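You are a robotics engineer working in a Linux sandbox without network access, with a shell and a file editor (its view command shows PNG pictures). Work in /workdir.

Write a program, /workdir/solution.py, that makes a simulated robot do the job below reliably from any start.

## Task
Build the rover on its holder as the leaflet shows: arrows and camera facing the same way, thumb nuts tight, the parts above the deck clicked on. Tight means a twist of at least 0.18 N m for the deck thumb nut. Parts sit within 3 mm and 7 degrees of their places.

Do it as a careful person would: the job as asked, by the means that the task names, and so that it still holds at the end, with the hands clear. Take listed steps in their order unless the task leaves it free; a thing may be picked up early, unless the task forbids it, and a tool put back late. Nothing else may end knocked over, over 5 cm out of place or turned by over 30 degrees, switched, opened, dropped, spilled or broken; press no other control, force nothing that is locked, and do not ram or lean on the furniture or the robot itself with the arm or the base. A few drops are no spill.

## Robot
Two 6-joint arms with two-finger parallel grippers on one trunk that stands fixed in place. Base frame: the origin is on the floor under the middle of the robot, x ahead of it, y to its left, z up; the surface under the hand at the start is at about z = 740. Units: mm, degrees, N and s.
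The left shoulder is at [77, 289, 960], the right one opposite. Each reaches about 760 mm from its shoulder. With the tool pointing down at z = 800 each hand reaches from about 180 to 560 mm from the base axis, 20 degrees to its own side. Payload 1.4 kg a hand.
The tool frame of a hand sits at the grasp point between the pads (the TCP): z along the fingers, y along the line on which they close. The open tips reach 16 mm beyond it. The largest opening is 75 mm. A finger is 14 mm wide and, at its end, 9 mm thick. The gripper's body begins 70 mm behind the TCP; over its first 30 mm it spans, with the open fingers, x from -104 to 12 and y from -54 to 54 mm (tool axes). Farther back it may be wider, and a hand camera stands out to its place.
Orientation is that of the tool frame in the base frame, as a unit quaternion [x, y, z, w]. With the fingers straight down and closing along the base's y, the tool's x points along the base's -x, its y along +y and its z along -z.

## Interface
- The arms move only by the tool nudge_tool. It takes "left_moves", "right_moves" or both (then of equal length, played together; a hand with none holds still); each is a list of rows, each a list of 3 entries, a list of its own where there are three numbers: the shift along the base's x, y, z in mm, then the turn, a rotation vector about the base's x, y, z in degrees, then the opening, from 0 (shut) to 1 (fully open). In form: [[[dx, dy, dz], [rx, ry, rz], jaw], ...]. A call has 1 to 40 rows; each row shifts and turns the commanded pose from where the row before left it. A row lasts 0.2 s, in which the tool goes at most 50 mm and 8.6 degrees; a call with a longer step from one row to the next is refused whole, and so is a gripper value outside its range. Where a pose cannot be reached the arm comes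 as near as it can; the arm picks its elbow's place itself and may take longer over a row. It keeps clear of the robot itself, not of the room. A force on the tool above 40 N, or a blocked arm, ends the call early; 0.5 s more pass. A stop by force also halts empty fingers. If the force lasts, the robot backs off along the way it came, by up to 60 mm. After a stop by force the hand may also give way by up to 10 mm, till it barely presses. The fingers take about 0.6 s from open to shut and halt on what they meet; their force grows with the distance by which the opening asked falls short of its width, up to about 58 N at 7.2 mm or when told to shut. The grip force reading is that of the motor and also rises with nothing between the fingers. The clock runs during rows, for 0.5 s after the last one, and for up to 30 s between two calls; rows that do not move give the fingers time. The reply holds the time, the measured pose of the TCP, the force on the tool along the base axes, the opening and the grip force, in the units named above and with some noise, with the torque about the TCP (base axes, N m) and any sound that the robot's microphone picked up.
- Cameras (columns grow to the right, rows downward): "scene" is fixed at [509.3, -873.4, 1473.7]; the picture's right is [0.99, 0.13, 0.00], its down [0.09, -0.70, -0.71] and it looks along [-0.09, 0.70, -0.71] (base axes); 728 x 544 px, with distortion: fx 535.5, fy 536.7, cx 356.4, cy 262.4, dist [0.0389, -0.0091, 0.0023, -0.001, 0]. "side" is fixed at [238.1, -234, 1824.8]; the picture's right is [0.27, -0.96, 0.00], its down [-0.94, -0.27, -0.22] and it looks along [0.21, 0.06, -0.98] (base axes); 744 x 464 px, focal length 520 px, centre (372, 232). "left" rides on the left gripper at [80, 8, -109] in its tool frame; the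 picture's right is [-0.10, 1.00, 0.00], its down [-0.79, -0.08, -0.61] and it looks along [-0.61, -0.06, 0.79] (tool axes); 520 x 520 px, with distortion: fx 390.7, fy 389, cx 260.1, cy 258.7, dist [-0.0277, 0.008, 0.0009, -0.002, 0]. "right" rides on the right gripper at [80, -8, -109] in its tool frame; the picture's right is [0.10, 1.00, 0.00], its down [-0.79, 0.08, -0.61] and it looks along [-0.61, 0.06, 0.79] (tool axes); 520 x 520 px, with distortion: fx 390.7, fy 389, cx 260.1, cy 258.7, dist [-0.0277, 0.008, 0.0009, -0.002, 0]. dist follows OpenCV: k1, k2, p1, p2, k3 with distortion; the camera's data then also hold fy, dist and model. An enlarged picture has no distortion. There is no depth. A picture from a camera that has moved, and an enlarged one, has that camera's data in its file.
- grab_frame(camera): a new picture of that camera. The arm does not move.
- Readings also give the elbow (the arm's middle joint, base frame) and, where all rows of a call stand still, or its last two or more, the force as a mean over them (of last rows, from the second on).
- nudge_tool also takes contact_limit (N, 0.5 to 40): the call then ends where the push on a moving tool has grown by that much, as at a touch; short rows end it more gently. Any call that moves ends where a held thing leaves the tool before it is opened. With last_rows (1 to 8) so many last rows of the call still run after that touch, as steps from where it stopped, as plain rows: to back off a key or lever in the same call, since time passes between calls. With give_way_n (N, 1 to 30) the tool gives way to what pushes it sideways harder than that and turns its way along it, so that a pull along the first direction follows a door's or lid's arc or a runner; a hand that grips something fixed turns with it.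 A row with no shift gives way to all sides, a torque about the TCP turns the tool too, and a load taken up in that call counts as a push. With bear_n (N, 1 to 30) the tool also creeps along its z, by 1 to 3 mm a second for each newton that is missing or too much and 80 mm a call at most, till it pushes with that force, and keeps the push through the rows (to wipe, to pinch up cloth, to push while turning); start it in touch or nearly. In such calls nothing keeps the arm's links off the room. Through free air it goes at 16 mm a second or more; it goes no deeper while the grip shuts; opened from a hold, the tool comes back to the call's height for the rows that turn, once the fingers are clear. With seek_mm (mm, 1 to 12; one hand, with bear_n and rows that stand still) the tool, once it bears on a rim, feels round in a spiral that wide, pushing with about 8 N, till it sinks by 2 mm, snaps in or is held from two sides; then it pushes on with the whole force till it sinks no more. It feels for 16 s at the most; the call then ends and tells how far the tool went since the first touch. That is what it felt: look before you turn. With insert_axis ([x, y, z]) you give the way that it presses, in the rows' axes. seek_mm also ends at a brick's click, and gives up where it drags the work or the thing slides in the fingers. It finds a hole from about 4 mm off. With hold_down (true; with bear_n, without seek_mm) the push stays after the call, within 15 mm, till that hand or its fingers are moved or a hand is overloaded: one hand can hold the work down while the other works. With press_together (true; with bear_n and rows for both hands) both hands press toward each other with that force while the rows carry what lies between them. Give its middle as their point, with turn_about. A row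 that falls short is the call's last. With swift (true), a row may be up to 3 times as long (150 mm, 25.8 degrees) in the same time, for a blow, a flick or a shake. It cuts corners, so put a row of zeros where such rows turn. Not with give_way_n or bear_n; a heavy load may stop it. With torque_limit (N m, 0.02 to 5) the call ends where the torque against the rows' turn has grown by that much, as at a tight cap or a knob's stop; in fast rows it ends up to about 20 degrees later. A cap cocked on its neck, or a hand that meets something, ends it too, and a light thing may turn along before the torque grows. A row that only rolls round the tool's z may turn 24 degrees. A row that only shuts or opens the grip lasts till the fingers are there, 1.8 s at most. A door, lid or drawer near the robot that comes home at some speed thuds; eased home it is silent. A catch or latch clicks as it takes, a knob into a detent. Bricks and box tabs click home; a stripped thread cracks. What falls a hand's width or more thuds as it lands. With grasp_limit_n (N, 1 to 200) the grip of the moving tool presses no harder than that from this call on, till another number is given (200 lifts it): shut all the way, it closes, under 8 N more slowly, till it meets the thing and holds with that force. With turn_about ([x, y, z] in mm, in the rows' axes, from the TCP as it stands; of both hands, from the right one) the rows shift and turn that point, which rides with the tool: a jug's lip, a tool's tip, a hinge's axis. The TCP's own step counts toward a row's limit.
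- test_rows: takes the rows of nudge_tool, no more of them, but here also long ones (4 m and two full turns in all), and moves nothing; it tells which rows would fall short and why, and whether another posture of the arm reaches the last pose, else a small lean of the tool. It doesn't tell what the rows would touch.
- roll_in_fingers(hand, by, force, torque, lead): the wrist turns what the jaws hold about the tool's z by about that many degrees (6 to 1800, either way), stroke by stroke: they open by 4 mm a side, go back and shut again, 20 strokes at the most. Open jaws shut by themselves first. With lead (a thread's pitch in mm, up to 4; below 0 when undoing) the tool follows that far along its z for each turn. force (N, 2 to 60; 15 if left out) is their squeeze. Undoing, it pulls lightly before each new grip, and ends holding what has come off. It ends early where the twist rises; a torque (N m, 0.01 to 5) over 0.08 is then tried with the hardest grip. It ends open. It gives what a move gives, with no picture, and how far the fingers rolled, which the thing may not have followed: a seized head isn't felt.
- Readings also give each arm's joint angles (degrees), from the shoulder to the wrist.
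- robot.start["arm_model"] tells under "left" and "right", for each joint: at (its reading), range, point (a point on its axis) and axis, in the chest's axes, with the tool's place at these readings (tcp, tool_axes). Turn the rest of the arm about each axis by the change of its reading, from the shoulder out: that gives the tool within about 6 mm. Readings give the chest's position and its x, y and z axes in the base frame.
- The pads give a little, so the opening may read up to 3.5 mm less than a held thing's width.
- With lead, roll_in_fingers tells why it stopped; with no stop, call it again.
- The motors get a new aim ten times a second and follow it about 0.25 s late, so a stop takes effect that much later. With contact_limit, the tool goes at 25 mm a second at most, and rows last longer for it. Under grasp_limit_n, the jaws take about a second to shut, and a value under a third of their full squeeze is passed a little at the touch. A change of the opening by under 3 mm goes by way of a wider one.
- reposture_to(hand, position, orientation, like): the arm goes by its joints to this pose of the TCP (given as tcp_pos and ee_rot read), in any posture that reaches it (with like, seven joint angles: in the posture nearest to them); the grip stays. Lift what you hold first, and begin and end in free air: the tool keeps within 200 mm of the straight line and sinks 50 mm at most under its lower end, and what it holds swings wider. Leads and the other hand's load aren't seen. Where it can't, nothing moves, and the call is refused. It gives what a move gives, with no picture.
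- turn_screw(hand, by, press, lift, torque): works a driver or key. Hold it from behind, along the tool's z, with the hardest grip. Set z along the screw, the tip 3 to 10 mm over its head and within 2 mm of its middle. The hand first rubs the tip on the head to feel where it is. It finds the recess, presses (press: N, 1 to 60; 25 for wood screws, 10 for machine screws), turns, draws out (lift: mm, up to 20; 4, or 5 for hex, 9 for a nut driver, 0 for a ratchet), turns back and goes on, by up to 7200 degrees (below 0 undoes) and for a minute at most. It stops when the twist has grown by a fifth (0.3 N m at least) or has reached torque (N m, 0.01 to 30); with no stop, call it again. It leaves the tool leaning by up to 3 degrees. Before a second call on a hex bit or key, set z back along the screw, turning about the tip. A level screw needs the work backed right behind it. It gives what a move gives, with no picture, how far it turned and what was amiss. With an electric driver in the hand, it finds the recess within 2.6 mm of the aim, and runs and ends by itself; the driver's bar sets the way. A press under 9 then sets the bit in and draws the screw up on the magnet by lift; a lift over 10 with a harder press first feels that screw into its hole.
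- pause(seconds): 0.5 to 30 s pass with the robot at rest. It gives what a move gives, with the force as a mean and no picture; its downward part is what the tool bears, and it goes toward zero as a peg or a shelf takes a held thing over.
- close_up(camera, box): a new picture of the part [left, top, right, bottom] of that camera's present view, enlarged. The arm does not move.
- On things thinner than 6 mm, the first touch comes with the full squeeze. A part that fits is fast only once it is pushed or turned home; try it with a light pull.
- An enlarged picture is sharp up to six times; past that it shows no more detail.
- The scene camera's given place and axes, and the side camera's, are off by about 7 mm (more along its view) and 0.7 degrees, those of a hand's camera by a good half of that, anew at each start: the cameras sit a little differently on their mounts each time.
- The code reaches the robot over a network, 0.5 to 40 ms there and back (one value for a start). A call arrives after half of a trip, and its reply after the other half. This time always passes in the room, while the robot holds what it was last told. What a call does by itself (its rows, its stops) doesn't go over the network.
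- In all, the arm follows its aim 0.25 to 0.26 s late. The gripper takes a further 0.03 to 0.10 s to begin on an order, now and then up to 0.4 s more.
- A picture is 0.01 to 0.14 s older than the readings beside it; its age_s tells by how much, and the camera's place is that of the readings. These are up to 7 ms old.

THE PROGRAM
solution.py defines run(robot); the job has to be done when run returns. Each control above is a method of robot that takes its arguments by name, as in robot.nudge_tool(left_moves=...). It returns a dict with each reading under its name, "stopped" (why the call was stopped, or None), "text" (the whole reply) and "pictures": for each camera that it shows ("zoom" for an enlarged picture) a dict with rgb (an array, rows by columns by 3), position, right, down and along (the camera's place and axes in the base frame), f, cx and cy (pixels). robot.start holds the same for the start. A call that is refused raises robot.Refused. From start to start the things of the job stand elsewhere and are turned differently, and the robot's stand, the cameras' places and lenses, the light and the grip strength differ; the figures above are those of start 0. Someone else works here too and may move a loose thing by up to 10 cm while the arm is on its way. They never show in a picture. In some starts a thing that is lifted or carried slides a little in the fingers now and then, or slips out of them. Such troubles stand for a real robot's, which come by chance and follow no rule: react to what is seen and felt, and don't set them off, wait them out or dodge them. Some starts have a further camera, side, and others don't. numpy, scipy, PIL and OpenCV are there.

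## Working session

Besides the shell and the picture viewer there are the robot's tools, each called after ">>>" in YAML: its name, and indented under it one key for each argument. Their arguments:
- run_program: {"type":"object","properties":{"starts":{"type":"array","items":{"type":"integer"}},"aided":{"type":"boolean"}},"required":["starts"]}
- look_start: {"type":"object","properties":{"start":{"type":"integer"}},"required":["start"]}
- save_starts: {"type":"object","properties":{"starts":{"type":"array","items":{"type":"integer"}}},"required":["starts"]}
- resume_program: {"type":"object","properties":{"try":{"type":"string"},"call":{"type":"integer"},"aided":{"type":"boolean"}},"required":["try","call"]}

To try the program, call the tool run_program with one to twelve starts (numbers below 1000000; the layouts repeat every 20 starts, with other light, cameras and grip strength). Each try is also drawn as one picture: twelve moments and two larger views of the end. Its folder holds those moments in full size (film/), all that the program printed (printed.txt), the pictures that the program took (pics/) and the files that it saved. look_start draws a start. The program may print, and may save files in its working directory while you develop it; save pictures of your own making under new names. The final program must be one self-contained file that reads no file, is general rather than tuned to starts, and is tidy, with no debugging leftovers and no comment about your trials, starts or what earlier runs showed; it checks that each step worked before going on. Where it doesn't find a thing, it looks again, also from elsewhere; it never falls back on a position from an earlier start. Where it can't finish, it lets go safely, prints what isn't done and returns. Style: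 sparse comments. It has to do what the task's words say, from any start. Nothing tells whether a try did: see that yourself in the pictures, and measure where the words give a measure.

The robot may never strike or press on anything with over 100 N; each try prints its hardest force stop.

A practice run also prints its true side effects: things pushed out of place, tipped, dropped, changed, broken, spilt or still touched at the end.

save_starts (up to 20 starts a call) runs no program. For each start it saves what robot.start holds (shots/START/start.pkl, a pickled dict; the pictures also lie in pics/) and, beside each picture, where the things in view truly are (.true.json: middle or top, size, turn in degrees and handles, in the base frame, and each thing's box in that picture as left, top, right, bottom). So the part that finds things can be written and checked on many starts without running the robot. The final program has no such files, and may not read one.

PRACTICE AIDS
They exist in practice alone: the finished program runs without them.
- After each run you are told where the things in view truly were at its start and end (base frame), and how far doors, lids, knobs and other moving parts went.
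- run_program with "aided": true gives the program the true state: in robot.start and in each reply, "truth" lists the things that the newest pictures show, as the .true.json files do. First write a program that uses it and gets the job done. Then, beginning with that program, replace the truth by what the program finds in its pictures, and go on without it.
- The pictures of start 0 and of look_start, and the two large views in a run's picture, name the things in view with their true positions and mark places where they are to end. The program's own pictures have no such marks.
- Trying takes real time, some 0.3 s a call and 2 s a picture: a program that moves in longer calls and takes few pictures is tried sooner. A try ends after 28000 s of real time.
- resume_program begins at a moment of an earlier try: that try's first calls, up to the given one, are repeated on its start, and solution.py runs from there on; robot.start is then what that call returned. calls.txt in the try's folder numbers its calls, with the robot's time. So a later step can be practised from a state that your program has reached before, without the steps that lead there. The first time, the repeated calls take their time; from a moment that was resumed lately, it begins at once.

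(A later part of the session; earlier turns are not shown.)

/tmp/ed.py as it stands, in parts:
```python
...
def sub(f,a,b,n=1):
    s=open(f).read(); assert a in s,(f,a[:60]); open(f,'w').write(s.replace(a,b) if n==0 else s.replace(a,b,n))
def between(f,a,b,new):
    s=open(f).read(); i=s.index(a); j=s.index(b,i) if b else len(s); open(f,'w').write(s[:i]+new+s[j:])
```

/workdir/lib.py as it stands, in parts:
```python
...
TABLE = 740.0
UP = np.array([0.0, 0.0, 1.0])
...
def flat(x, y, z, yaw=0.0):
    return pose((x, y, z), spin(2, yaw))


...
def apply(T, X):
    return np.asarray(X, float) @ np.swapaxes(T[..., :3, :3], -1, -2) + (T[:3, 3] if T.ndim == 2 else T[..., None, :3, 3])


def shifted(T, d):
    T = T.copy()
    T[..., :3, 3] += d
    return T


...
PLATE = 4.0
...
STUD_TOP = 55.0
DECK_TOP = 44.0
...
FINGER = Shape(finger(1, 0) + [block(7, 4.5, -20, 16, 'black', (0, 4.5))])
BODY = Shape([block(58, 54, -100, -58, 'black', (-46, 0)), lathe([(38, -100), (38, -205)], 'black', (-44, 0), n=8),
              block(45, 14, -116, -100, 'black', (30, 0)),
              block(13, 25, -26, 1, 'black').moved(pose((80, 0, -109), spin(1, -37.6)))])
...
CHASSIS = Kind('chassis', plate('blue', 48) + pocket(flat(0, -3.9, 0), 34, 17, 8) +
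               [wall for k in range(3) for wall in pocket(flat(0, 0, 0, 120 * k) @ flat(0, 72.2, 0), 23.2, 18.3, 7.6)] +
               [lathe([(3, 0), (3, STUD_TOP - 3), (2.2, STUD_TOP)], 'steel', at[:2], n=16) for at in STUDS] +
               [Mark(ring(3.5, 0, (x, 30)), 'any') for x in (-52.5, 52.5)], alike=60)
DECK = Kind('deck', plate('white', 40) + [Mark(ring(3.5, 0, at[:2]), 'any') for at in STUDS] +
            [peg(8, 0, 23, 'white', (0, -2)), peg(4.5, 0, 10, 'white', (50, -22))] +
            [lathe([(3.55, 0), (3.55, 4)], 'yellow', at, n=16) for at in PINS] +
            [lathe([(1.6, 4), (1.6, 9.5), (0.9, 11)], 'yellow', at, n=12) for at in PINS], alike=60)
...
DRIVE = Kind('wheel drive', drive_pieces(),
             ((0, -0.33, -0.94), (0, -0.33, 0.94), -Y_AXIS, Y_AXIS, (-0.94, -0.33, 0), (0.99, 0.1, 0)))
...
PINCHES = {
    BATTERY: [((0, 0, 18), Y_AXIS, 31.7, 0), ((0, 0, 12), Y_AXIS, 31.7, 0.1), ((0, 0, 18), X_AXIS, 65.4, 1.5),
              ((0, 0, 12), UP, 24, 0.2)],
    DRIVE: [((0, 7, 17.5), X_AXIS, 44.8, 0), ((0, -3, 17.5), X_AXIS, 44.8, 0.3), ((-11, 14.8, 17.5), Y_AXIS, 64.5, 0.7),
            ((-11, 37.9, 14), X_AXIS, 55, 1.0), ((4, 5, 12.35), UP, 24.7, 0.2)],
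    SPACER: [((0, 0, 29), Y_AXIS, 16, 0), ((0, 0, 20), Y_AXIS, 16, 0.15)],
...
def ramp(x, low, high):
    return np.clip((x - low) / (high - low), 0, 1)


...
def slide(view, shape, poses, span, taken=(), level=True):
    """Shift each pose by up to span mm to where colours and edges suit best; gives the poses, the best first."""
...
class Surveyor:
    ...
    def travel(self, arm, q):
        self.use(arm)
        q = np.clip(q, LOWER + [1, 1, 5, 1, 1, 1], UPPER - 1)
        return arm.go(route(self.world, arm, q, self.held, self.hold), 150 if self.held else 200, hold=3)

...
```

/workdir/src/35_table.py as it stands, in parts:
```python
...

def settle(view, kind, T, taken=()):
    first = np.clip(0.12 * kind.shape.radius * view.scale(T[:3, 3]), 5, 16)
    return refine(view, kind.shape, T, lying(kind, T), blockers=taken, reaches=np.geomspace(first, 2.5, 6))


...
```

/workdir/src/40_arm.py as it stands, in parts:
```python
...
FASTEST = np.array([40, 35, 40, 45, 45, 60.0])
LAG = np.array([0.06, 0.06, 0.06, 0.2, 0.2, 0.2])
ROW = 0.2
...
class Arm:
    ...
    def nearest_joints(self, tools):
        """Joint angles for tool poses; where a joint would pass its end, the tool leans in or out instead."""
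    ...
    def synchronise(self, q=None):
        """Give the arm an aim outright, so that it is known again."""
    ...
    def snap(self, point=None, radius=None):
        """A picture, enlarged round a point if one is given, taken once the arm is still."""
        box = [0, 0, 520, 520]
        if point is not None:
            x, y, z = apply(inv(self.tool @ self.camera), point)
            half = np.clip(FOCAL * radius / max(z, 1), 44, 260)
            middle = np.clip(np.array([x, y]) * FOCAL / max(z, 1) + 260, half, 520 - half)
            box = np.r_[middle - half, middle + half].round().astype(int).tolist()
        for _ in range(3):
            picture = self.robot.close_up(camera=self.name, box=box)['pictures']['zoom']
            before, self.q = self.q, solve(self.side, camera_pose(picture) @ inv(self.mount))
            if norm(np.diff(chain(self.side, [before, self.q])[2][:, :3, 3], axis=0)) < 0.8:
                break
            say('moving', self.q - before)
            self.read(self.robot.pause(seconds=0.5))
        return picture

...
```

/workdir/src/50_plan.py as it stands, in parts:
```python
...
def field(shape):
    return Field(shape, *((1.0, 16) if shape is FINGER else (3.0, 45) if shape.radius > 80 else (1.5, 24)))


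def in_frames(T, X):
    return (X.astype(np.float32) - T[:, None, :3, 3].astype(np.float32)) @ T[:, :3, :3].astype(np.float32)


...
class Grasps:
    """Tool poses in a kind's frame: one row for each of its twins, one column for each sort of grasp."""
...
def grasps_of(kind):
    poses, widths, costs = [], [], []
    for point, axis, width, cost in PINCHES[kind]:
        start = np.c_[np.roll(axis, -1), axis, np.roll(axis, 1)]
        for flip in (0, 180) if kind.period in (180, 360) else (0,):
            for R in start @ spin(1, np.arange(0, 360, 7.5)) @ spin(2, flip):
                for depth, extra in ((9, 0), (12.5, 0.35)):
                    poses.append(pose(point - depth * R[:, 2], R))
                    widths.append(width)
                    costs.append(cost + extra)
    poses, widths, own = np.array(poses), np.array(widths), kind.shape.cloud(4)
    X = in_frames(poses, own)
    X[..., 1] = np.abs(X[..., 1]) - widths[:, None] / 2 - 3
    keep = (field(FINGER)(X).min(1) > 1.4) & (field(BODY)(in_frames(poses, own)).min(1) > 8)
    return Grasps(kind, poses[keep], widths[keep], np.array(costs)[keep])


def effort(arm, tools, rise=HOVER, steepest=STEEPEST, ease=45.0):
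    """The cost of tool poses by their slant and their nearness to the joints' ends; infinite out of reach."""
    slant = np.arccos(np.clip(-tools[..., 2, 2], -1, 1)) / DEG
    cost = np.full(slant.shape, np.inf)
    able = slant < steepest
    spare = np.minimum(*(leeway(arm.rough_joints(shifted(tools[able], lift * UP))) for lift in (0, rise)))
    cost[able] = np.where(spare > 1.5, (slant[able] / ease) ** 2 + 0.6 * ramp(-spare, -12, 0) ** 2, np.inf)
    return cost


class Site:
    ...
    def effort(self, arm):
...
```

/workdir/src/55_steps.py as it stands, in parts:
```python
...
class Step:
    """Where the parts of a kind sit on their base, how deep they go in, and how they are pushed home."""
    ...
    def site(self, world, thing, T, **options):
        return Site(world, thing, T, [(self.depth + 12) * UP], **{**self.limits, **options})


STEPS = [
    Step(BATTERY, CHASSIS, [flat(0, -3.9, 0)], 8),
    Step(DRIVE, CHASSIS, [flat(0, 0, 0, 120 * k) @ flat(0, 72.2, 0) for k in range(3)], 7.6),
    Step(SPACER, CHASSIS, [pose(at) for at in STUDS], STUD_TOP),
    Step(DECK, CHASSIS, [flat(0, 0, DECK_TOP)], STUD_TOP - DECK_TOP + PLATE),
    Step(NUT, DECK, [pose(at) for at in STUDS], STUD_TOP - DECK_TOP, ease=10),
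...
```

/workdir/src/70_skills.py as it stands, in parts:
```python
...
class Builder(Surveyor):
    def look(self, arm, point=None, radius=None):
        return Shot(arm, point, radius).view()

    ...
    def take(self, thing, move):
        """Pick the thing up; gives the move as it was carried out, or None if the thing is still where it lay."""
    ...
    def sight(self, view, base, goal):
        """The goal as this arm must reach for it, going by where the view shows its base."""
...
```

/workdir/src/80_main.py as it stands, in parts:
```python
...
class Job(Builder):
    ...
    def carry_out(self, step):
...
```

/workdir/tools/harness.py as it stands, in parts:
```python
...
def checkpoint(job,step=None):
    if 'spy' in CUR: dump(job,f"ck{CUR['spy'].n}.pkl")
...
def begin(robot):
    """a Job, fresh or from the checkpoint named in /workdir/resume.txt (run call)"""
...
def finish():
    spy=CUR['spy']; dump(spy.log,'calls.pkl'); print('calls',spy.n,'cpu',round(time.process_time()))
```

```bash
cd /workdir && cat src/60_survey.py src/70_skills.py src/80_main.py
```

```text
# ---------------------------------------------------------------- looking over the table

PARK = np.array([-30, 5, 100, 75, 90, -30.0])


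class Unfinished(Exception):
    pass


def stance(arm, turn, reach, height, slant):
    place = pose([60, -300 * arm.side, 0]) @ flat(0, 0, 0, arm.side * turn)
    return solve(arm.side, place @ pose((reach, 0, height), spin(1, 180 - slant)))


def spread(choices, count, first):
    """Some joint angles that differ widely, in an order that makes short moves."""
    weights = np.array([1, 1, 1, 1.5, 1.5, 0.7])
    chosen = [choices[np.argmin(norm((choices - first) * weights))]]
    while len(chosen) < count:
        chosen.append(choices[np.argmax(np.min([norm((choices - q) * weights) for q in chosen], 0))])
    ordered = [chosen.pop(0)]
    while chosen:
        ordered.append(chosen.pop(int(np.argmin([norm((q - ordered[-1]) * weights) for q in chosen]))))
    return ordered


class Shot:
    """A picture kept with the arm's readings, so that it can be placed again once the arm is better known."""

    def __init__(self, arm, point=None, radius=None):
        self.arm, self.picture = arm, arm.snap(point, radius)
        self.q, self.strain, self.gap = arm.q.copy(), arm.strain(), round(arm.gap)

    def view(self):
        tool = self.arm.tool_at(self.q, self.strain)
        return View(self.picture, tool @ self.arm.camera, self.arm.wood, [(hand_shape(self.gap), tool)])


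class Surveyor:
    """Finds the things, and how the arms differ from their readings."""

    def __init__(self, robot):
        self.arms, self.world = [Arm(robot, 'left'), Arm(robot, 'right')], World()
        self.active = self.chassis = self.held = self.hold = None

    def use(self, arm):
        if self.active not in (None, arm):
            self.travel(self.active, PARK)
        self.active = arm

    def travel(self, arm, q):
        self.use(arm)
        q = np.clip(q, LOWER + [1, 1, 5, 1, 1, 1], UPPER - 1)
        return arm.go(route(self.world, arm, q, self.held, self.hold), 150 if self.held else 200, hold=3)

    def sweep(self, arm, shift=0.0):
        """Pictures along a near arc and then a far one, which stays over the table that the near one showed."""
        shots, first = [], -38 if arm.side > 0 else -12
        for turn in np.linspace(first, 45, 3) + shift:
            self.travel(arm, stance(arm, turn, 270, 1015, 0))
            shots.append(Shot(arm))
        if arm.wood is None:
            arm.wood = wood_hue([shot.picture for shot in shots])
            self.find_fingers(shots[0])
        table = ConvexHull(np.vstack([GRID[Map([shot.view() for shot in shots]).table], CHEST[:, :2], [[300, 300], [300, -300]]]))
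        for turn in np.linspace(50, first, 4 if arm.side > 0 else 3) + shift:
            for reach in (380, 320, 260):
                q = stance(arm, turn, reach, 1060, 20)
                if (apply(arm.tool_at(q), BODY.points)[:, :2] @ table.equations[:, :2].T + table.equations[:, 2]).max() < 15:
                    break
            self.travel(arm, q)
            shots.append(Shot(arm))
        return shots

    @staticmethod
    def find_fingers(shot):
        arm, hand = shot.arm, hand_shape(shot.gap)
        view, nominal = View(shot.picture, np.eye(4), arm.wood), inv(arm.mount)
        T = slide(view, Shape(hand.solids[:4]), [nominal], 10, level=False)[0]
        fit = refine(view, hand, T, information(T, 4, 0.25, about=arm.mount[:3, 3]), nominal)
        if fit.found > 0.6:
            arm.camera = inv(fit.T)

    def roomy(self, arm, choices, least=14):
        """Those of the joint angles at which hand and arm are well clear of everything."""
        points = self.world.points(np.array([400, 0, 800]), 1000, 12)
        tools = arm.tool_at(choices)
        room = np.minimum(hand_room(tools, SPAN, points, points), link_room(arm, choices, points))
        return choices[room > least]

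    def calibrate(self, arm):
        """Look at the chassis from several sides; its first sighting fixes the frame for both arms."""
        centre = self.chassis.T[:3, 3]
        choices = np.vstack([arm.vantages(centre, distance, rise=5) for distance in (260, 320)])
        choices = self.roomy(arm, choices[arm.tool_at(choices)[:, 2, 3] > TABLE + 160])
        sightings, shots = [], []
        for count in (6, 5):
            for q in spread(choices, count, arm.q) if len(choices) and len(sightings) < 5 else ():
                self.travel(arm, q)
                shot = Shot(arm, centre, 150 if sightings else 170)
                shots.append(shot)
                view, T = shot.view(), self.chassis.T
                poses = [T @ flat(0, 0, 0, yaw) for yaw in (-6, -3, 0, 3, 6)]
                T = slide(view, CHASSIS.shape, poses, 45, level=False)[0]
                fit = refine(view, CHASSIS.shape, T, information(T, 10, 3), reaches=(14, 10, 8, 6, 4, 3, 2.5))
                if fit.found > 0.38 and fit.seen > 0.4:
                    sightings.append((shot.q, shot.strain, inv(view.T) @ fit.T, self.chassis.T))
                    arm.calibrate(sightings)
        if len(sightings) < 3:
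            raise Unfinished(f'the {arm.name} camera could not make out the chassis')
        return shots

    def survey(self):
        for arm in self.arms:
            arm.synchronise()
            arm.go(PARK)
        shots = []
        for shift in (0, -14, 10):
            shots += [shot for arm in self.arms for shot in self.sweep(arm, shift)]
            self.chassis = self.world.find_plate([shot.view() for shot in shots], CHASSIS)
            if self.chassis:
                break
        else:
            raise Unfinished('the chassis was not found')
        self.chassis.T = flat(*self.chassis.T[:2, 3], CHASSIS_TOP, yaw_of(self.chassis.T))
        self.world.find_plate([shot.view() for shot in shots], DECK)
        self.world.chart([shot.view() for shot in shots])
        for arm in self.arms[::-1]:
            shots += self.calibrate(arm)
        self.take_stock([shot.view() for shot in shots])

    def take_stock(self, views):
        world = self.world
        world.things, world.doubts = [t for t in world.things if not t.loose and t.kind is not REST], []
        if not any(t.kind is DECK for t in world.things):
            world.find_plate(views, DECK)
        world.chart(views)
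        world.find_rest(views)
        world.notice(views)


# ---------------------------------------------------------------- handling

PROBES = [(0, 0)] * 3 + [radius * spin(2, way)[:2, 0] for radius, first in ((1.3, 0), (2.4, 45)) for way in first + np.array([0, 180, 90, 270])]


class Lost(Exception):
    """A part is not where it was thought to be; it may lie near the place given."""


def centred(hold, grasp):
    """The nearest pose in the hand that the closed fingers allow."""
    off = pose_twist(hold @ grasp)
    return twist_pose(off * [1, 0, 1, 0, 1, 0]) @ inv(grasp)


def close(A, B, shift, turn):
    off = pose_twist(inv(A) @ B)
    return norm(off[:3]) < shift and norm(off[3:]) < turn


class Builder(Surveyor):
    def look(self, arm, point=None, radius=None):
        return Shot(arm, point, radius).view()

    def refit(self, view, thing, span):
        """Correct a thing's pose from the view, if it shows it within span mm of where it was."""
        others = self.world.bodies(thing.middle, 110, [thing, self.held])
        fit = settle(view, thing.kind, slide(view, thing.shape, [thing.T], span, others)[0], others)
        say('refit', thing.kind.name, pose_twist(inv(thing.T) @ fit.T), fit.found, fit.match, fit.seen, view=view, item=(thing.shape, fit.T))
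        if convincing(fit):
            thing.T, thing.trust = fit.T, fit.score
        return convincing(fit)

    def locate(self, arm, thing):
        view = self.look(arm)
        for other in self.world.near(thing.middle, 70, [thing]):
            if (other.loose or other.kind is REST) and view.inside(view.project(other.middle), 10):
                self.refit(view, other, 10)
        if not self.refit(view, thing, 16):
            fit = search(view, thing.kind, thing.middle, 30, self.world.bodies(thing.middle, 130, [thing]), fallen=True)
            say('search', fit.found, fit.match, fit.seen, view=view, item=(thing.shape, fit.T))
            if not convincing(fit):
                raise self.lose(thing)
            thing.T = fit.T

    def lose(self, thing):
        self.world.things.remove(thing)
        return Lost(thing.middle)

    def approach(self, thing, move):
        """Bring the open hand over the thing and look; gives the move as it can be made from there."""
        arm = move.arm
        self.use(arm)
        for _ in range(3):
            above = shifted(thing.T @ move.grasp, move.way_in + 22 * UP)
            arm.jaw = min(move.opening + 10, SPAN)
            self.travel(arm, arm.nearest_joints(above[None])[0])
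            self.locate(arm, thing)
            move = best_move([arm], Site(self.world, thing, thing.T, way_out(self.world, thing), above), move.end)
            if move is None or close(above, shifted(thing.T @ move.grasp, move.way_in + 22 * UP), 22, 18):
                return move
        return None

    def reach(self, thing, move):
        """Lower the fingers round the thing; tells whether they stand well."""
        arm = move.arm
        arm.jaw = move.opening
        arm.glide([shifted(thing.T @ move.grasp, share * move.way_in) for share in (1, 0.6, 0)], 50)
        for tolerance in (1, 1.3, 1.8):
            view, others = self.look(arm), self.world.bodies(thing.middle, 110, [thing])
            prior = information(thing.T, (2, 2, 1), (1, 1, 2), about=thing.shape.centre)
            fit = refine(view, thing.shape, thing.T, prior, blockers=others, reaches=(12, 8, 5, 4, 3, 2.5))
            off = pose_twist(inv(arm.tool) @ fit.T @ move.grasp)
            say('at grasp', off, fit.found, fit.match, view=view, item=(thing.shape, fit.T))
            if fit.found < 0.35 or fit.match < 0.4:
                return False
            thing.T = fit.T
            if np.all(np.abs(off) < tolerance * np.array([2, 2.2, 2, 2.5, 4, 2.5])):
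                return True
            arm.glide([thing.T @ move.grasp])
        return False

    def take(self, thing, move):
        """Pick the thing up; gives the move as it was carried out, or None if the thing is still where it lay."""
        move = self.approach(thing, move)
        if move is None:
            return None
        arm = move.arm
        if self.reach(thing, move):
            self.hold = centred(inv(arm.tool) @ thing.T, move.grasp)
            arm.set_jaw(0)
            say('closed', arm.gap - move.width)
            if -4.5 < arm.gap - move.width < 3:
                self.held, self.move = thing, move
                arm.load = (WEIGHTS.get(thing.kind, 0.15), apply(self.hold, thing.shape.centre))
                arm.glide([shifted(arm.tool, shift) for shift in move.start.way_out], hold=0)
                self.check_grip()
                return move
            arm.set_jaw(move.opening)
        thing.failures.append(thing.T @ move.grasp)
        arm.glide([shifted(arm.tool, move.way_in)])
        return None

    def check_grip(self):
        arm, thing = self.active, self.held
        thing.T = arm.tool @ self.hold
        if arm.gap < self.move.width - 7:
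            self.held, arm.load = None, (0.0, np.zeros(3))
            raise self.lose(thing)

    def carry(self, T):
        """Bring the held thing to a pose, or as near to it as the arm can."""
        arm = self.active
        self.travel(arm, arm.nearest_joints((T @ inv(self.hold))[None])[0])
        self.check_grip()

    def lower(self, goal, heights, speed, hold=2):
        """Move the held thing straight through some heights over its goal."""
        self.active.glide([shifted(goal, z * UP) @ inv(self.hold) for z in heights], speed, hold, goal[:3, 3])
        self.check_grip()
        off = pose_twist(inv(goal) @ self.held.T)
        off[:3] = self.held.T[:3, 3] - goal[:3, 3]
        say('   at', off)
        return off

    def measure_hold(self, view):
        """Find how the thing sits in the fingers now; tells whether the view showed that."""
        arm, thing, grasp = self.active, self.held, self.move.grasp
        tool, others = arm.tool, self.world.bodies(thing.middle, 60, [thing])

        def pulled(hold):
            T = tool @ centred(hold, grasp)
            prior = information(T, (3, 0.6, 3), (0.8, 4, 0.8), tool[:3, :3], grasp[:3, 3])
            return refine(view, thing.shape, tool @ hold, prior, T, others, (10, 7, 5, 4, 3, 2.5))

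        fit = pulled(self.hold)
        if fit.found < 0.62:
            turns = pose((0, 0, 9)) @ pose(R=spin(1, np.arange(-48, 49, 6))) @ pose((0, 0, -9))
            poses = slide(view, thing.shape, tool @ turns @ self.hold, 14, level=False)[:4]
            other = max((pulled(inv(tool) @ T) for T in poses), key=lambda f: f.found)
            fit = other if other.found > max(fit.found + 0.08, 0.5) else fit
        say('hold', pose_twist(inv(tool) @ fit.T @ grasp), fit.found, fit.match, fit.seen, view=view, item=(thing.shape, fit.T))
        if fit.found > 0.35:
            self.hold, thing.T = inv(tool) @ fit.T, fit.T
        return fit.found > 0.35

    def as_held(self):
        """What a Site must know to judge the grasp that the hand really has."""
        return dict(grasps=Grasps(self.held.kind, [inv(self.hold)], [self.move.width], [0]))

    def let_go(self):
        arm, thing, move = self.active, self.held, self.move
        arm.load = (0.0, np.zeros(3))
        arm.relax()
        thing.T, self.held = arm.tool @ self.hold, None
        arm.set_jaw(move.release)
        arm.glide([shifted(arm.tool, move.way_back)])

    def put_down(self, planned=True):
        """Leave the held thing on the table: where the move meant it to go if that can be, else at the nearest free place."""
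        arm, thing, move = self.active, self.held, self.move
        for _ in range(3):
            if not planned:
                site = resting_site(self.world, arm, thing, self.chassis.T, self.as_held()['grasps'])
                if site is None:
                    raise Unfinished(f'there is no place to put the {thing.kind.name} down')
                move.end_at(site, 0, inv(self.hold))
            before = self.hold
            self.carry(shifted(move.goal, 30 * UP))
            self.measure_hold(self.look(arm))
            planned = close(before, self.hold, 6, 6)
            if planned:
                break
        self.lower(move.goal, (16, -5), 40)
        self.let_go()
        thing.T, thing.failures = pose(np.r_[thing.T[:2, 3], move.goal[2, 3]], thing.T[:3, :3]), []

    def sight(self, view, base, goal):
        """The goal as this arm must reach for it, going by where the view shows its base."""
        others = self.world.bodies(base.middle, 60, [base])
        prior = information(base.T, (3, 3, 2), (0.4, 0.4, 0.6), about=apply(inv(base.T), goal[:3, 3]))
        fit = refine(view, base.shape, base.T, prior, blockers=others, reaches=(12, 9, 6, 4, 3, 2.5), count=500)
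        if fit.found < 0.45:
            T = slide(view, base.shape, [base.T], 9, others)[0]
            other = refine(view, base.shape, T, prior, base.T, others, (9, 6, 4, 3, 2.5), 500)
            fit = max(fit, other, key=lambda f: f.found)
        say('base', pose_twist(inv(goal) @ fit.T @ inv(base.T) @ goal), fit.found, fit.seen, view=view, item=(base.shape, fit.T))
        return fit.T @ inv(base.T) @ goal if fit.found > 0.3 else None

    def line_up(self, step, base):
        """Hold the thing over its seat and measure both; gives the goal, or None if this grasp will not do."""
        arm, thing, move = self.active, self.held, self.move
        for _ in range(3):
            over = shifted(move.goal, (step.depth + 22) * UP)
            if not close(thing.T, over, 9, 4):
                self.carry(over)
            view = self.look(arm)
            if not self.measure_hold(view):
                return None
            site = step.site(self.world, thing, move.end.T, favoured=move.goal @ inv(self.hold), **self.as_held())
            if move.end_at(site, 0, inv(self.hold)) == np.inf:
                return None
            if close(thing.T, shifted(move.goal, (step.depth + 22) * UP), 12, 9):
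                return self.sight(view, base, move.goal)
        return None

    def insert(self, step, base):
        """Put the held thing into its seat and press it home; tells whether it went in."""
        arm, thing, bias = self.active, self.held, np.zeros(3)
        for probe in PROBES:
            goal = self.line_up(step, base)
            if goal is None:
                return False
            aim = shifted(goal, np.r_[probe, 0] + bias)
            off = self.lower(aim, (step.depth + 10, step.depth - 8), 25)
            if off[2] < step.depth - 3:
                if off[2] > 3:
                    self.lower(pose(np.r_[thing.T[:2, 3], goal[2, 3]], goal[:3, :3]), [-2], 40)
                arm.push(-step.push * UP, goal[:3, 3])
                self.check_grip()
                say('pushed', pose_twist(inv(goal) @ thing.T))
                if self.seated(step, base):
                    return True
                arm.relax()
            else:
                bias[:2] -= 0.4 * np.clip(off[:2] + bias[:2], -2, 2)
            self.lower(pose(np.r_[thing.T[:2, 3], goal[2, 3]], goal[:3, :3]), [step.depth + 22], 60)
        return False

    def seated(self, step, base):
        view = self.look(self.active)
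        self.measure_hold(view)
        goal = self.sight(view, base, self.move.goal)
        off = pose_twist(inv(self.move.goal if goal is None else goal) @ self.held.T)
        say('seated', off)
        return norm(off[:2]) < 2.6 and abs(off[2]) < 2.6 and norm(off[3:5]) < 3.5
# ---------------------------------------------------------------- the job

class Job(Builder):
    def __init__(self, robot):
        super().__init__(robot)
        self.fitted = {}

    def base_of(self, step):
        return self.chassis if step.base is CHASSIS else self.fitted[step.base, 0]

    def carry_out(self, step):
        base = self.base_of(step)
        for _ in range(8 + 6 * len(step.seats)):
            seats = {k: base.T @ seat for k, seat in enumerate(step.seats) if (step.kind, k) not in self.fitted}
            if not seats:
                return
            checkpoint(self, step)
            things = [t for t in self.world.things if t.kind is step.kind and t.loose]
            move, thing, k = choose(self.world, self.arms, step, things, seats, self.chassis.T)
            say('==', step.kind.name, thing.middle, move.arm.name, 'seat', k, move.cost, angle((thing.T @ move.grasp)[:3, 2], -UP), angle((move.goal @ move.grasp)[:3, 2], -UP))
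            if not self.take(thing, move):
                continue
            if k is None:
                self.put_down()
            elif self.insert(step, base):
                self.let_go()
                thing.T, thing.loose, self.fitted[step.kind, k] = seats[k], False, thing
            else:
                self.put_down(planned=False)
        raise Unfinished(f'the {step.kind.name} could not be fitted')

    def build(self):
        for step in STEPS:
            self.carry_out(step)
```

```bash
cd /workdir && cat tools/harness.py tools/show.py tools/calls.py tools/ed.py tools/build.sh py; ls runs | tail -30; ls dev
```

```text
import sys,os,pickle,copyreg,time,json,traceback,io
import lib
from lib import *
np.set_printoptions(suppress=True,precision=2,linewidth=170)
NAMED={k:v for k,v in vars(lib).items() if isinstance(v,Kind)}
NAMED.update({k+'.shape':v.shape for k,v in list(NAMED.items())})
IDS={id(v):k for k,v in NAMED.items()}
class Pk(pickle.Pickler):
    def persistent_id(self,o):
        if isinstance(o,Spy): return 'robot'
        return IDS.get(id(o))
def dump(o,f):
    with open(f,'wb') as h: Pk(h).dump(o)
def load(f,robot=None):
    class U(pickle.Unpickler):
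        def persistent_load(self,k): return robot if k=='robot' else NAMED[k]
    return U(open(f,'rb')).load()
class Spy:
    def __init__(s,robot,n=0): s.r=robot; s.n=n; s.start=robot.start; s.Refused=robot.Refused; s.t=robot.start.get('time',0); s.log=[]
    def __getattr__(s,k):
        f=getattr(s.r,k)
        def g(**kw):
            s.n+=1; r=f(**kw); s.t=r.get('time',s.t); s.last=r
            s.log.append((s.n,k,kw,{a:b for a,b in r.items() if a!='pictures'}))
            if k not in('close_up','grab_frame') and heard(r['text']): say(k,'TEXT',heard(r['text']))
            return r
        return g
CUR={}
def fmt(x):
    if isinstance(x,np.ndarray): return '['+' '.join(f'{v:.1f}' for v in x.ravel())+']'
    return f'{x:.2f}' if isinstance(x,(float,np.floating)) else str(x)
def say(*a,view=None,item=None):
    spy=CUR.get('spy'); n=spy.n if spy else 0; line=f'{n} '+' '.join(map(fmt,a))
    if 'log' in CUR: CUR['log'].write(line+'\n'); CUR['log'].flush()
    else: print(line)
    if view is not None and spy:
        os.makedirs('views',exist_ok=True); V=CUR.setdefault('view',[None,[]])
        if V[0] is not view: V[:]=[view,[]]
        V[1].append((line,item)); dump((dict(rgb=view.rgb,f=view.f[0],fy=view.f[1],cx=view.c[0]+.5,cy=view.c[1]+.5),view.T,view.wood,view.blockers,V[1]),f'views/{n}.pkl')
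def checkpoint(job,step=None):
    if 'spy' in CUR: dump(job,f"ck{CUR['spy'].n}.pkl")
def heard(t): return ' '.join(l for l in t.split('\n') if not l.startswith(('left','right','time','chest')))[:200]
lib.heard=heard; lib.say=say; lib.checkpoint=checkpoint
def getview(run,n):
    p,T,w,bl,items=load(f'/workdir/runs/{run}/views/{n}.pkl'); return View(p,T,w,bl),items
def begin(robot):
    """a Job, fresh or from the checkpoint named in /workdir/resume.txt (run call)"""
    CUR['log']=open('say.txt','w')
    if robot.start['time']>0:
        run,n=open('/workdir/resume.txt').read().split(); spy=CUR['spy']=Spy(robot,int(n)); f=f'/workdir/runs/{run}/ck{n}.pkl'
        if os.path.exists(f): job=load(f,spy)
        else:
            job=load(f"/tmp/w{run.split('start')[1]}.pkl",spy)
        job.__class__=Job; job.__dict__.setdefault('fitted',{}); job.__dict__.setdefault('held',None); job.__dict__.setdefault('hold',None)
        for a in job.arms:
            a.robot=spy; a.read(robot.start); a.__dict__.pop('sag',None); a.__dict__.setdefault('load',(0.,np.zeros(3)))
    else:
        spy=CUR['spy']=Spy(robot); job=Job(spy); job.survey()
    return job
def finish():
    spy=CUR['spy']; dump(spy.log,'calls.pkl'); print('calls',spy.n,'cpu',round(time.process_time()))
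from harness import *
from dv import ov,mont,overlay
run=sys.argv[1]; ims=[]; lab=[]; size=int(os.environ.get('S',520))
for n in sys.argv[2:]:
    v,items=getview(run,n); it=[i for _,i in items if i]
    ims.append(ov(v,it[:1] if os.environ.get('Z') else it,size) if it else v.rgb); lab.append(items[0][0][:60])
mont(ims,'v/a.png',min(len(ims),1600//size),labels=lab)
from harness import *
for n,k,kw,r in load(f'runs/{sys.argv[1]}/calls.pkl'):
    if int(sys.argv[2])<=n<=int(sys.argv[3]) and k!='close_up':
        h=[x for x in kw if 'moves' in x]; a=h[0][:-6] if h else kw.get('hand'); R=np.array([x[0]+x[1] for x in kw[h[0]]]) if h else np.zeros((0,6))
        print(n,k[:5],a[0],len(R),fmt(R.sum(0)),r[a+'_tcp_pos'],np.delete(r[a+'_joint angles'],2),r[a+'_contact_force'],r[a+'_finger_gap'],r['time'])
        if len(sys.argv)>4: print(r['text'][:int(sys.argv[4])])
import re
def sub(f,a,b,n=1):
    s=open(f).read(); assert a in s,(f,a[:60]); open(f,'w').write(s.replace(a,b) if n==0 else s.replace(a,b,n))
def between(f,a,b,new):
    s=open(f).read(); i=s.index(a); j=s.index(b,i) if b else len(s); open(f,'w').write(s[:i]+new+s[j:])
#!/bin/bash
cd /workdir; cat src/*.py > lib.py
#!/bin/bash
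cd /workdir; tools/build.sh; OMP_NUM_THREADS=1 OPENBLAS_NUM_THREADS=1 PYTHONPATH=$PYTHONPATH:/workdir/tools:/workdir exec python3 "$@"
015_start0
015_start1
015_start2
015_start3
015_start4
015_start5
015_start6
015_start7
015_start8
015_start9
016_start2
017_start0
017_start1
017_start10
017_start14
017_start18
017_start3
017_start4
017_start6
017_start7
018_start1
019_start1
020_start1
021_start1
022_start1
022_start2
022_start7
023_start1
024_start1
025_start1
cal2.pkl
collect.py
d.py
f.py
fitp.py
ident.py
models.py
plans.py
stock.py
```

View /workdir/start0/pics/000_scene.png

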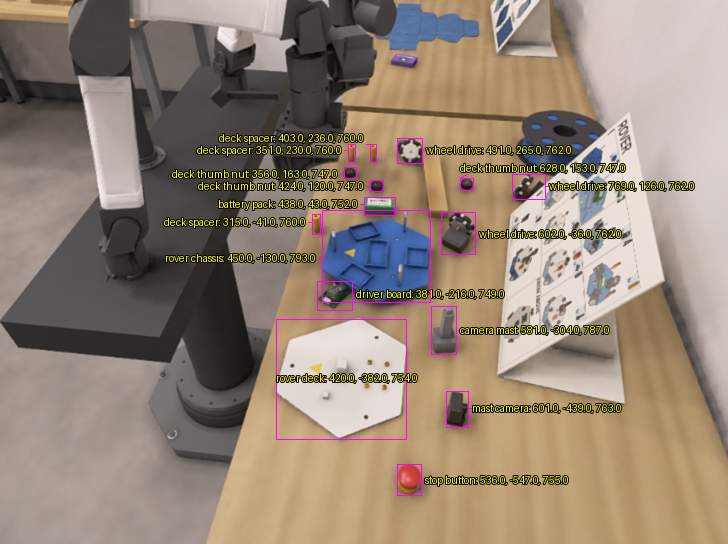

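```bash
cd /workdir && ls v | head -50; ls runs/024_start1; cat runs/024_start1/say.txt | tail -60; cat tools/lay.py; cat dev/plans.py dev/stock.py
```

```text
a.png
a0.png
a7.png
b.png
c.png
calls.pkl
calls.txt
ck110.pkl
ck124.pkl
ck156.pkl
ck168.pkl
ck187.pkl
ck217.pkl
ck227.pkl
ck249.pkl
ck264.pkl
ck292.pkl
ck56.pkl
ck77.pkl
film
film.png
pics
printed.txt
say.txt
solution.py
views
214 hold [-0.8 0.0 -0.8 -0.0 -0.0 -0.1] 0.74 0.97 0.99
214 base [0.3 -2.0 0.3 -0.1 0.2 -0.0] 0.59 0.27
214 seated [0.5 -0.5 1.3 -0.6 -0.0 0.3]
217 == spacer [306.2 -136.7 758.7] right seat 0 0.04 0.93 0.00
219 refit spacer [1.3 3.3 -2.9 0.2 0.6 -2.8] 0.85 0.97 1.00
221 at grasp [0.8 4.3 13.7 -1.2 -0.3 -0.6] 0.89 0.98
223 at grasp [0.6 4.4 13.9 -1.3 -0.3 -1.0] 0.89 0.98
225 at grasp [0.2 4.6 14.1 -1.3 -0.3 -1.5] 0.89 0.98
227 == spacer [308.5 -133.2 754.5] right seat 0 0.03 0.59 0.00
229 refit spacer [-3.5 -2.3 2.0 -0.4 0.2 0.7] 0.88 0.95 1.00
231 at grasp [-0.2 0.0 1.5 -0.0 0.2 -0.0] 0.87 0.95
232 closed -1.30
235 hold [0.1 0.1 0.9 0.0 0.1 0.0] 0.88 0.97 0.90
235 base [-1.8 1.2 0.7 -0.1 -0.2 -0.3] 0.64 0.60
236    at [2.1 1.0 51.2 -0.6 0.2 0.1]
237    at [-1.3 7.9 41.2 -3.2 -2.7 -0.3]
238 pushed [3.3 -9.0 47.2 -3.7 -2.5 -0.4]
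239 hold [1.1 0.1 -1.3 0.2 -8.1 -0.0] 0.95 0.96 0.83
239 base [-1.9 0.6 0.1 0.0 -0.1 -0.3] 0.67 0.53
239 seated [0.4 -4.7 50.2 1.9 3.1 -0.3]
241    at [1.6 -1.2 78.0 0.1 0.0 0.1]
242 hold [1.2 0.1 -1.5 0.0 -8.3 0.0] 0.95 0.96 0.83
242 base [-1.4 1.2 0.3 0.2 -0.2 -0.5] 0.66 0.60
243    at [1.2 0.3 47.6 -0.2 0.4 0.0]
244    at [0.8 -0.0 -0.7 -0.2 -0.1 -0.2]
245 pushed [-2.6 -0.0 -2.5 -0.0 0.1 -0.2]
246 hold [1.5 0.2 -1.6 0.1 -7.6 0.1] 0.76 0.69 0.59
246 base [-3.4 0.6 0.3 0.0 0.0 -0.6] 0.71 0.25
246 seated [0.3 0.3 -2.3 -0.4 -0.7 -0.2]
249 == spacer [451.2 95.0 757.7] right seat 1 0.28 8.04 7.50
251 refit spacer [3.4 -1.8 -0.5 -1.0 0.4 -3.7] 0.91 0.99 1.00
253 at grasp [-0.1 0.1 -0.8 0.3 0.2 0.2] 0.96 1.00
254 closed -2.20
257 hold [-0.7 0.1 0.1 0.5 0.7 0.1] 0.93 0.96 0.84
257 base [2.2 -1.4 2.2 -0.2 -0.1 -0.8] 0.57 0.36
258    at [0.7 -1.2 47.6 0.0 -0.0 0.1]
259    at [0.9 -0.1 -0.6 0.2 -0.0 0.2]
260 pushed [1.0 -1.3 -4.0 -0.1 0.2 0.1]
261 hold [1.1 -0.4 -2.3 0.0 -0.2 0.0] 0.82 0.54 0.66
261 base [3.0 -1.6 0.9 -0.0 -0.4 -0.3] 0.65 0.27
261 seated [-0.6 -0.3 0.0 -0.9 -0.2 -0.3]
264 == spacer [385.2 304.7 757.2] left seat 2 0.81 21.83 22.50
267 moving [0.1 -0.1 0.0 0.0 0.0 0.1]
269 moving [0.1 -0.1 -0.0 0.1 0.0 0.1]
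271 moving [0.1 -0.0 -0.1 0.1 0.0 0.2]
272 refit spacer [7.8 -2.9 -1.8 0.4 -0.5 -4.1] 0.96 1.00 1.00
274 moving [0.2 -0.1 -0.0 0.1 0.1 0.2]
276 moving [0.2 -0.1 -0.1 0.1 0.1 0.1]
278 moving [0.2 -0.1 -0.1 0.1 0.1 0.1]
279 at grasp [-1.8 0.2 -2.6 -0.1 1.0 -0.1] 0.97 0.98
281 at grasp [0.3 -0.3 0.4 -0.0 0.3 -0.0] 0.94 0.98
282 closed -2.20
285 hold [0.9 0.0 -0.8 0.4 1.6 -0.2] 0.93 0.90 0.90
285 base [1.0 0.4 0.4 0.5 0.1 -0.3] 0.68 0.45
286    at [0.7 0.2 46.9 -0.1 -0.3 -0.0]
287    at [0.5 -1.2 -0.4 -0.2 -0.4 -0.0]
288 pushed [1.1 -1.9 -1.6 -0.2 -0.6 -0.1]
289 hold [2.0 -0.0 -2.2 -0.1 3.0 0.1] 0.83 0.86 0.83
289 base [0.0 -0.1 0.1 0.3 0.1 -0.2] 0.57 0.39
289 seated [0.3 -0.1 -0.4 1.4 0.0 -0.1]
import json,glob,pickle
def truth(s):
    T={}
    for f in glob.glob(f'/workdir/shots/{s}/pics/*.true.json'):
        for t in json.load(open(f))['things']:
            T[(t['name'],tuple(t['centre']))]=t
    return [T[k] for k in sorted(T)]
def start(s): return pickle.load(open(f'/workdir/shots/{s}/start.pkl','rb'))
from harness import *
from dv import KIND,true_pose
from lay import truth
sys.path.insert(0,'dev'); from stock import frame
def slant(T): return round(float(angle(T[:3,2],-UP)))
def world(s):
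    b=load(f'/tmp/w{s}.pkl'); w=b.world; F=frame(s,b)
    for th in list(w.things):
        if th.loose and not [t for t in truth(s) if KIND.get(t['name']) is th.kind and norm(apply(F,t['centre'])-th.middle)<18]: w.things.remove(th)
    for t in truth(s):
        k=KIND.get(t['name'])
        if k in KIT and not [th for th in w.things if th.kind is k and norm(apply(F,t['centre'])-th.middle)<18]: w.things.append(Thing(k,F@true_pose(t)))
    for th in w.things:
        if th.loose and th.kind is not DRIVE or th.kind is REST: th.T[2,3]+=TABLE-apply(th.T,th.shape.points)[:,2].min()
    return b
if __name__=='__main__':
  for s in map(int,sys.argv[1:]):
    b=world(s); w=b.world; out=[]; T0=time.time(); bases={CHASSIS:b.chassis}
    for step in STEPS:
        seats={k:bases[step.base].T@S for k,S in enumerate(step.seats)}; n=0
        while seats and n<10:
            n+=1; things=[t for t in w.things if t.kind is step.kind and t.loose]; t0=time.time()
            r=choose(w,b.arms,step,things,seats,b.chassis.T)
            if not r:
                out.append(f'**{step.kind.name[-6:]} NONE {things[0].middle.round()}**'); things[0].T=seats.popitem()[1]; things[0].loose=False; bases[step.kind]=things[0]; continue
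            m,t,k=r; out.append(f"{step.kind.name[-6:]}{'>' if k is None else ''}:{m.arm.name[0]}{slant(t.T@m.grasp)}/{slant(m.goal@m.grasp)} c{m.cost:.1f}"+('x' if len(m.start.way_out)>1 else '')+(f' ({time.time()-t0:.0f}s)' if time.time()-t0>3 else ''))
            t.T=m.goal
            if k is not None: t.T=seats.pop(k); t.loose=False; bases[step.kind]=t
    print(s,round(time.time()-T0),'; '.join(out),flush=True)
from harness import *
from dv import ov,mont,KIND,true_pose
from lay import truth
CH={3:(400,-230,-90),4:(438,14,-135),6:(450,-180,-90),8:(450,-230,-90),14:(400,-180,-90),15:(400,-180,-90),18:(400,-180,-90)}
def frame(s,b):
    c=CH.get(s%20,(450,-130,-90)); return b.chassis.T@inv(flat(c[0],c[1],768,c[2])@flat(0,4,0))
def draw(b,n=1):
    im=np.zeros(GRID.shape[:2]+(3,),'u1'); w=b.world; im[w.open_table>0]=(190,160,110); im[w.fixtures]=(90,90,90); im=cv2.resize(im,None,fx=1.5,fy=1.5,interpolation=0)
    P=lambda X:((X[...,:2]-GRID[0,0])/2)[...,::-1].round().astype('i4')
    col=dict(blue=(40,80,220),white=(255,255,255),black=(0,0,0),green=(0,160,0),yellow=(255,230,0),red=(255,0,0),grey=(130,130,130),steel=(200,200,220),wood=(255,130,0))
    for t in sorted(w.things,key=lambda t:t.middle[2]):
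        for so in t.shape.solids: cv2.fillConvexPoly(im,cv2.convexHull(P(apply(t.T,so.points))),col[so.colour])
    for d in w.doubts: cv2.circle(im,P(d[0]).tolist(),6,(255,0,255),1)
    return im[::-1,::-1].copy()
if __name__=='__main__':
    ims=[]
    for s in map(int,sys.argv[1:]):
        b,V,n=load(f'runs/017_start{s}/survey.pkl'); V=[View(p,T,w,[(hand_shape(75),tool)]) for p,T,w,tool in V]; t0=time.time()
        b.take_stock(V); dump(b,f'/tmp/w{s}.pkl'); F=frame(s,b); left=[t for t in truth(s) if t['name'] in KIND and 'chassis' not in t['name']]; out=[]; errs=[]
        for th in b.world.things:
            k=th.kind; c=apply(inv(F),th.middle)
            if k in(CHASSIS,REST): continue
            t=[t for t in left if KIND[t['name']] is k and norm(c-t['centre'])<18]
            if t:
                left.remove(t[0]); e=pose_twist(inv(true_pose(t[0]))@inv(F)@th.T); a=abs(wrap(e[5],k.period)) if k.period else 0; errs.append(norm(c-t[0]['centre']))
                if a>5 or norm(e[3:5])>6 and k.period or th.trust<.5: out.append(f'{k.name} err {e.round().tolist()} {th.trust:.2f}')
            else: out.append(f'FALSE {k.name} {c.round()} {th.trust:.2f}')
        print(s,round(time.time()-t0),np.round([np.median(errs),max(errs)],1),out,'MISSED',[(t['name'],t['centre']) for t in left],'doubts',len(b.world.doubts)); ims.append(draw(b))
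    mont(ims,f'v/a{sys.argv[1]}.png',2)
```

```bash
cd /workdir && cp -r src /tmp/src_bak_1325 && cat > /tmp/e1.py <<'EOF'
from ed import *
sub('src/40_arm.py','LAG = np.array([0.06, 0.06, 0.06, 0.2, 0.2, 0.2])','LAG = np.array([0.06, 0.06, 0.06, 0.16, 0.16, 0.16])')
sub('src/40_arm.py',"axis=0)) < 0.8:","axis=0)) < 1.3:")
sub('src/35_table.py','''def settle(view, kind, T, taken=()):
''','''def grounded(kind, T):
    """The pose moved onto the table; a drive may also lie higher, on its rest."""
    drop = apply(T, kind.shape.points)[:, 2].min() - TABLE
    return T if kind is CHASSIS else shifted(T, -UP * (min(drop, 0) if kind is DRIVE else drop))


def settle(view, kind, T, taken=()):
''')
sub('src/70_skills.py',"slide(view, thing.shape, [thing.T], span, others)[0], others)","slide(view, thing.shape, [grounded(thing.kind, thing.T)], span, others)[0], others)")
between('src/50_plan.py',"    X = in_frames(poses, own)\n","def effort(",'''    X = in_frames(poses, own)
    body = field(BODY)(X).min(1)
    X[..., 1] = np.abs(X[..., 1]) - widths[:, None] / 2
    room = np.where(X[..., 1] > 1, field(FINGER)(X), 20).min(1)
    keep = (room > 2.5) & (body > 8)
    return Grasps(kind, poses[keep], widths[keep], (costs + 0.8 * ramp(-room, -8, -2.5) ** 2)[keep])


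''')
sub('src/55_steps.py',"Step(DECK, CHASSIS, [flat(0, 0, DECK_TOP)], STUD_TOP - DECK_TOP + PLATE),","Step(DECK, CHASSIS, [flat(0, 0, DECK_TOP)], STUD_TOP - DECK_TOP + PLATE, ease=20),")
sub('src/70_skills.py',"            if off[2] < step.depth - 3:\n","            if off[2] < step.depth - min(5, 0.45 * step.depth):\n")
sub('src/70_skills.py',"                return self.sight(view, base, move.goal)\n","                return move.goal if thing.kind is DECK else self.sight(view, base, move.goal)\n")
sub('src/70_skills.py','''    def line_up(self''','''    def rehearse(self, step, base, move):
        """Sight the base from where the hand will hold a part that hides it."""
        arm = move.arm
        self.travel(arm, arm.nearest_joints(shifted(move.goal @ move.grasp, (step.depth + 22) * UP)[None])[0])
        goal = self.sight(self.look(arm), base, move.goal)
        if goal is not None:
            move.end = step.site(self.world, move.thing, goal, favoured=goal @ move.grasp)

    def line_up(self''')
sub('src/80_main.py',"            if not self.take(thing, move):","            move.thing = thing\n            if step.kind is DECK and k is not None:\n                self.rehearse(step, base, move)\n            if not self.take(thing, move):")
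sub('src/70_skills.py',"        goal = self.sight(view, base, self.move.goal)\n","        goal = None if step.kind is DECK else self.sight(view, base, self.move.goal)\n")
EOF
./py /tmp/e1.py; cat > solution.py <<'EOF'
import sys; sys.path[:0]=['/workdir','/workdir/tools']
from harness import *
def run(robot):
    job=begin(robot)
    try:
        for a in job.arms: a.synchronise()
        for step in STEPS[:4]: job.carry_out(step)
        checkpoint(job)
    except Exception: print(traceback.format_exc()[-700:])
    finish()
EOF
echo "024_start1 292" > resume.txt; tools/build.sh; ./py -c "
from harness import *
for k in PINCHES: print(k.name, grasps_of(k).poses.shape)"; tail -3 runs/024_start1/calls.txt | cut -c1-200
```

```text
battery (2, 768, 4, 4)
wheel drive (1, 644, 4, 4)
spacer (48, 192, 4, 4)
deck (1, 97, 4, 4)
thumb nut (24, 96, 4, 4)
stop button (24, 192, 4, 4)
driver board (2, 37, 4, 4)
mast (4, 201, 4, 4)
camera (1, 290, 4, 4)
290 462.7 s nudge_tool
291 463.6 s nudge_tool
292 465.4 s nudge_tool
```

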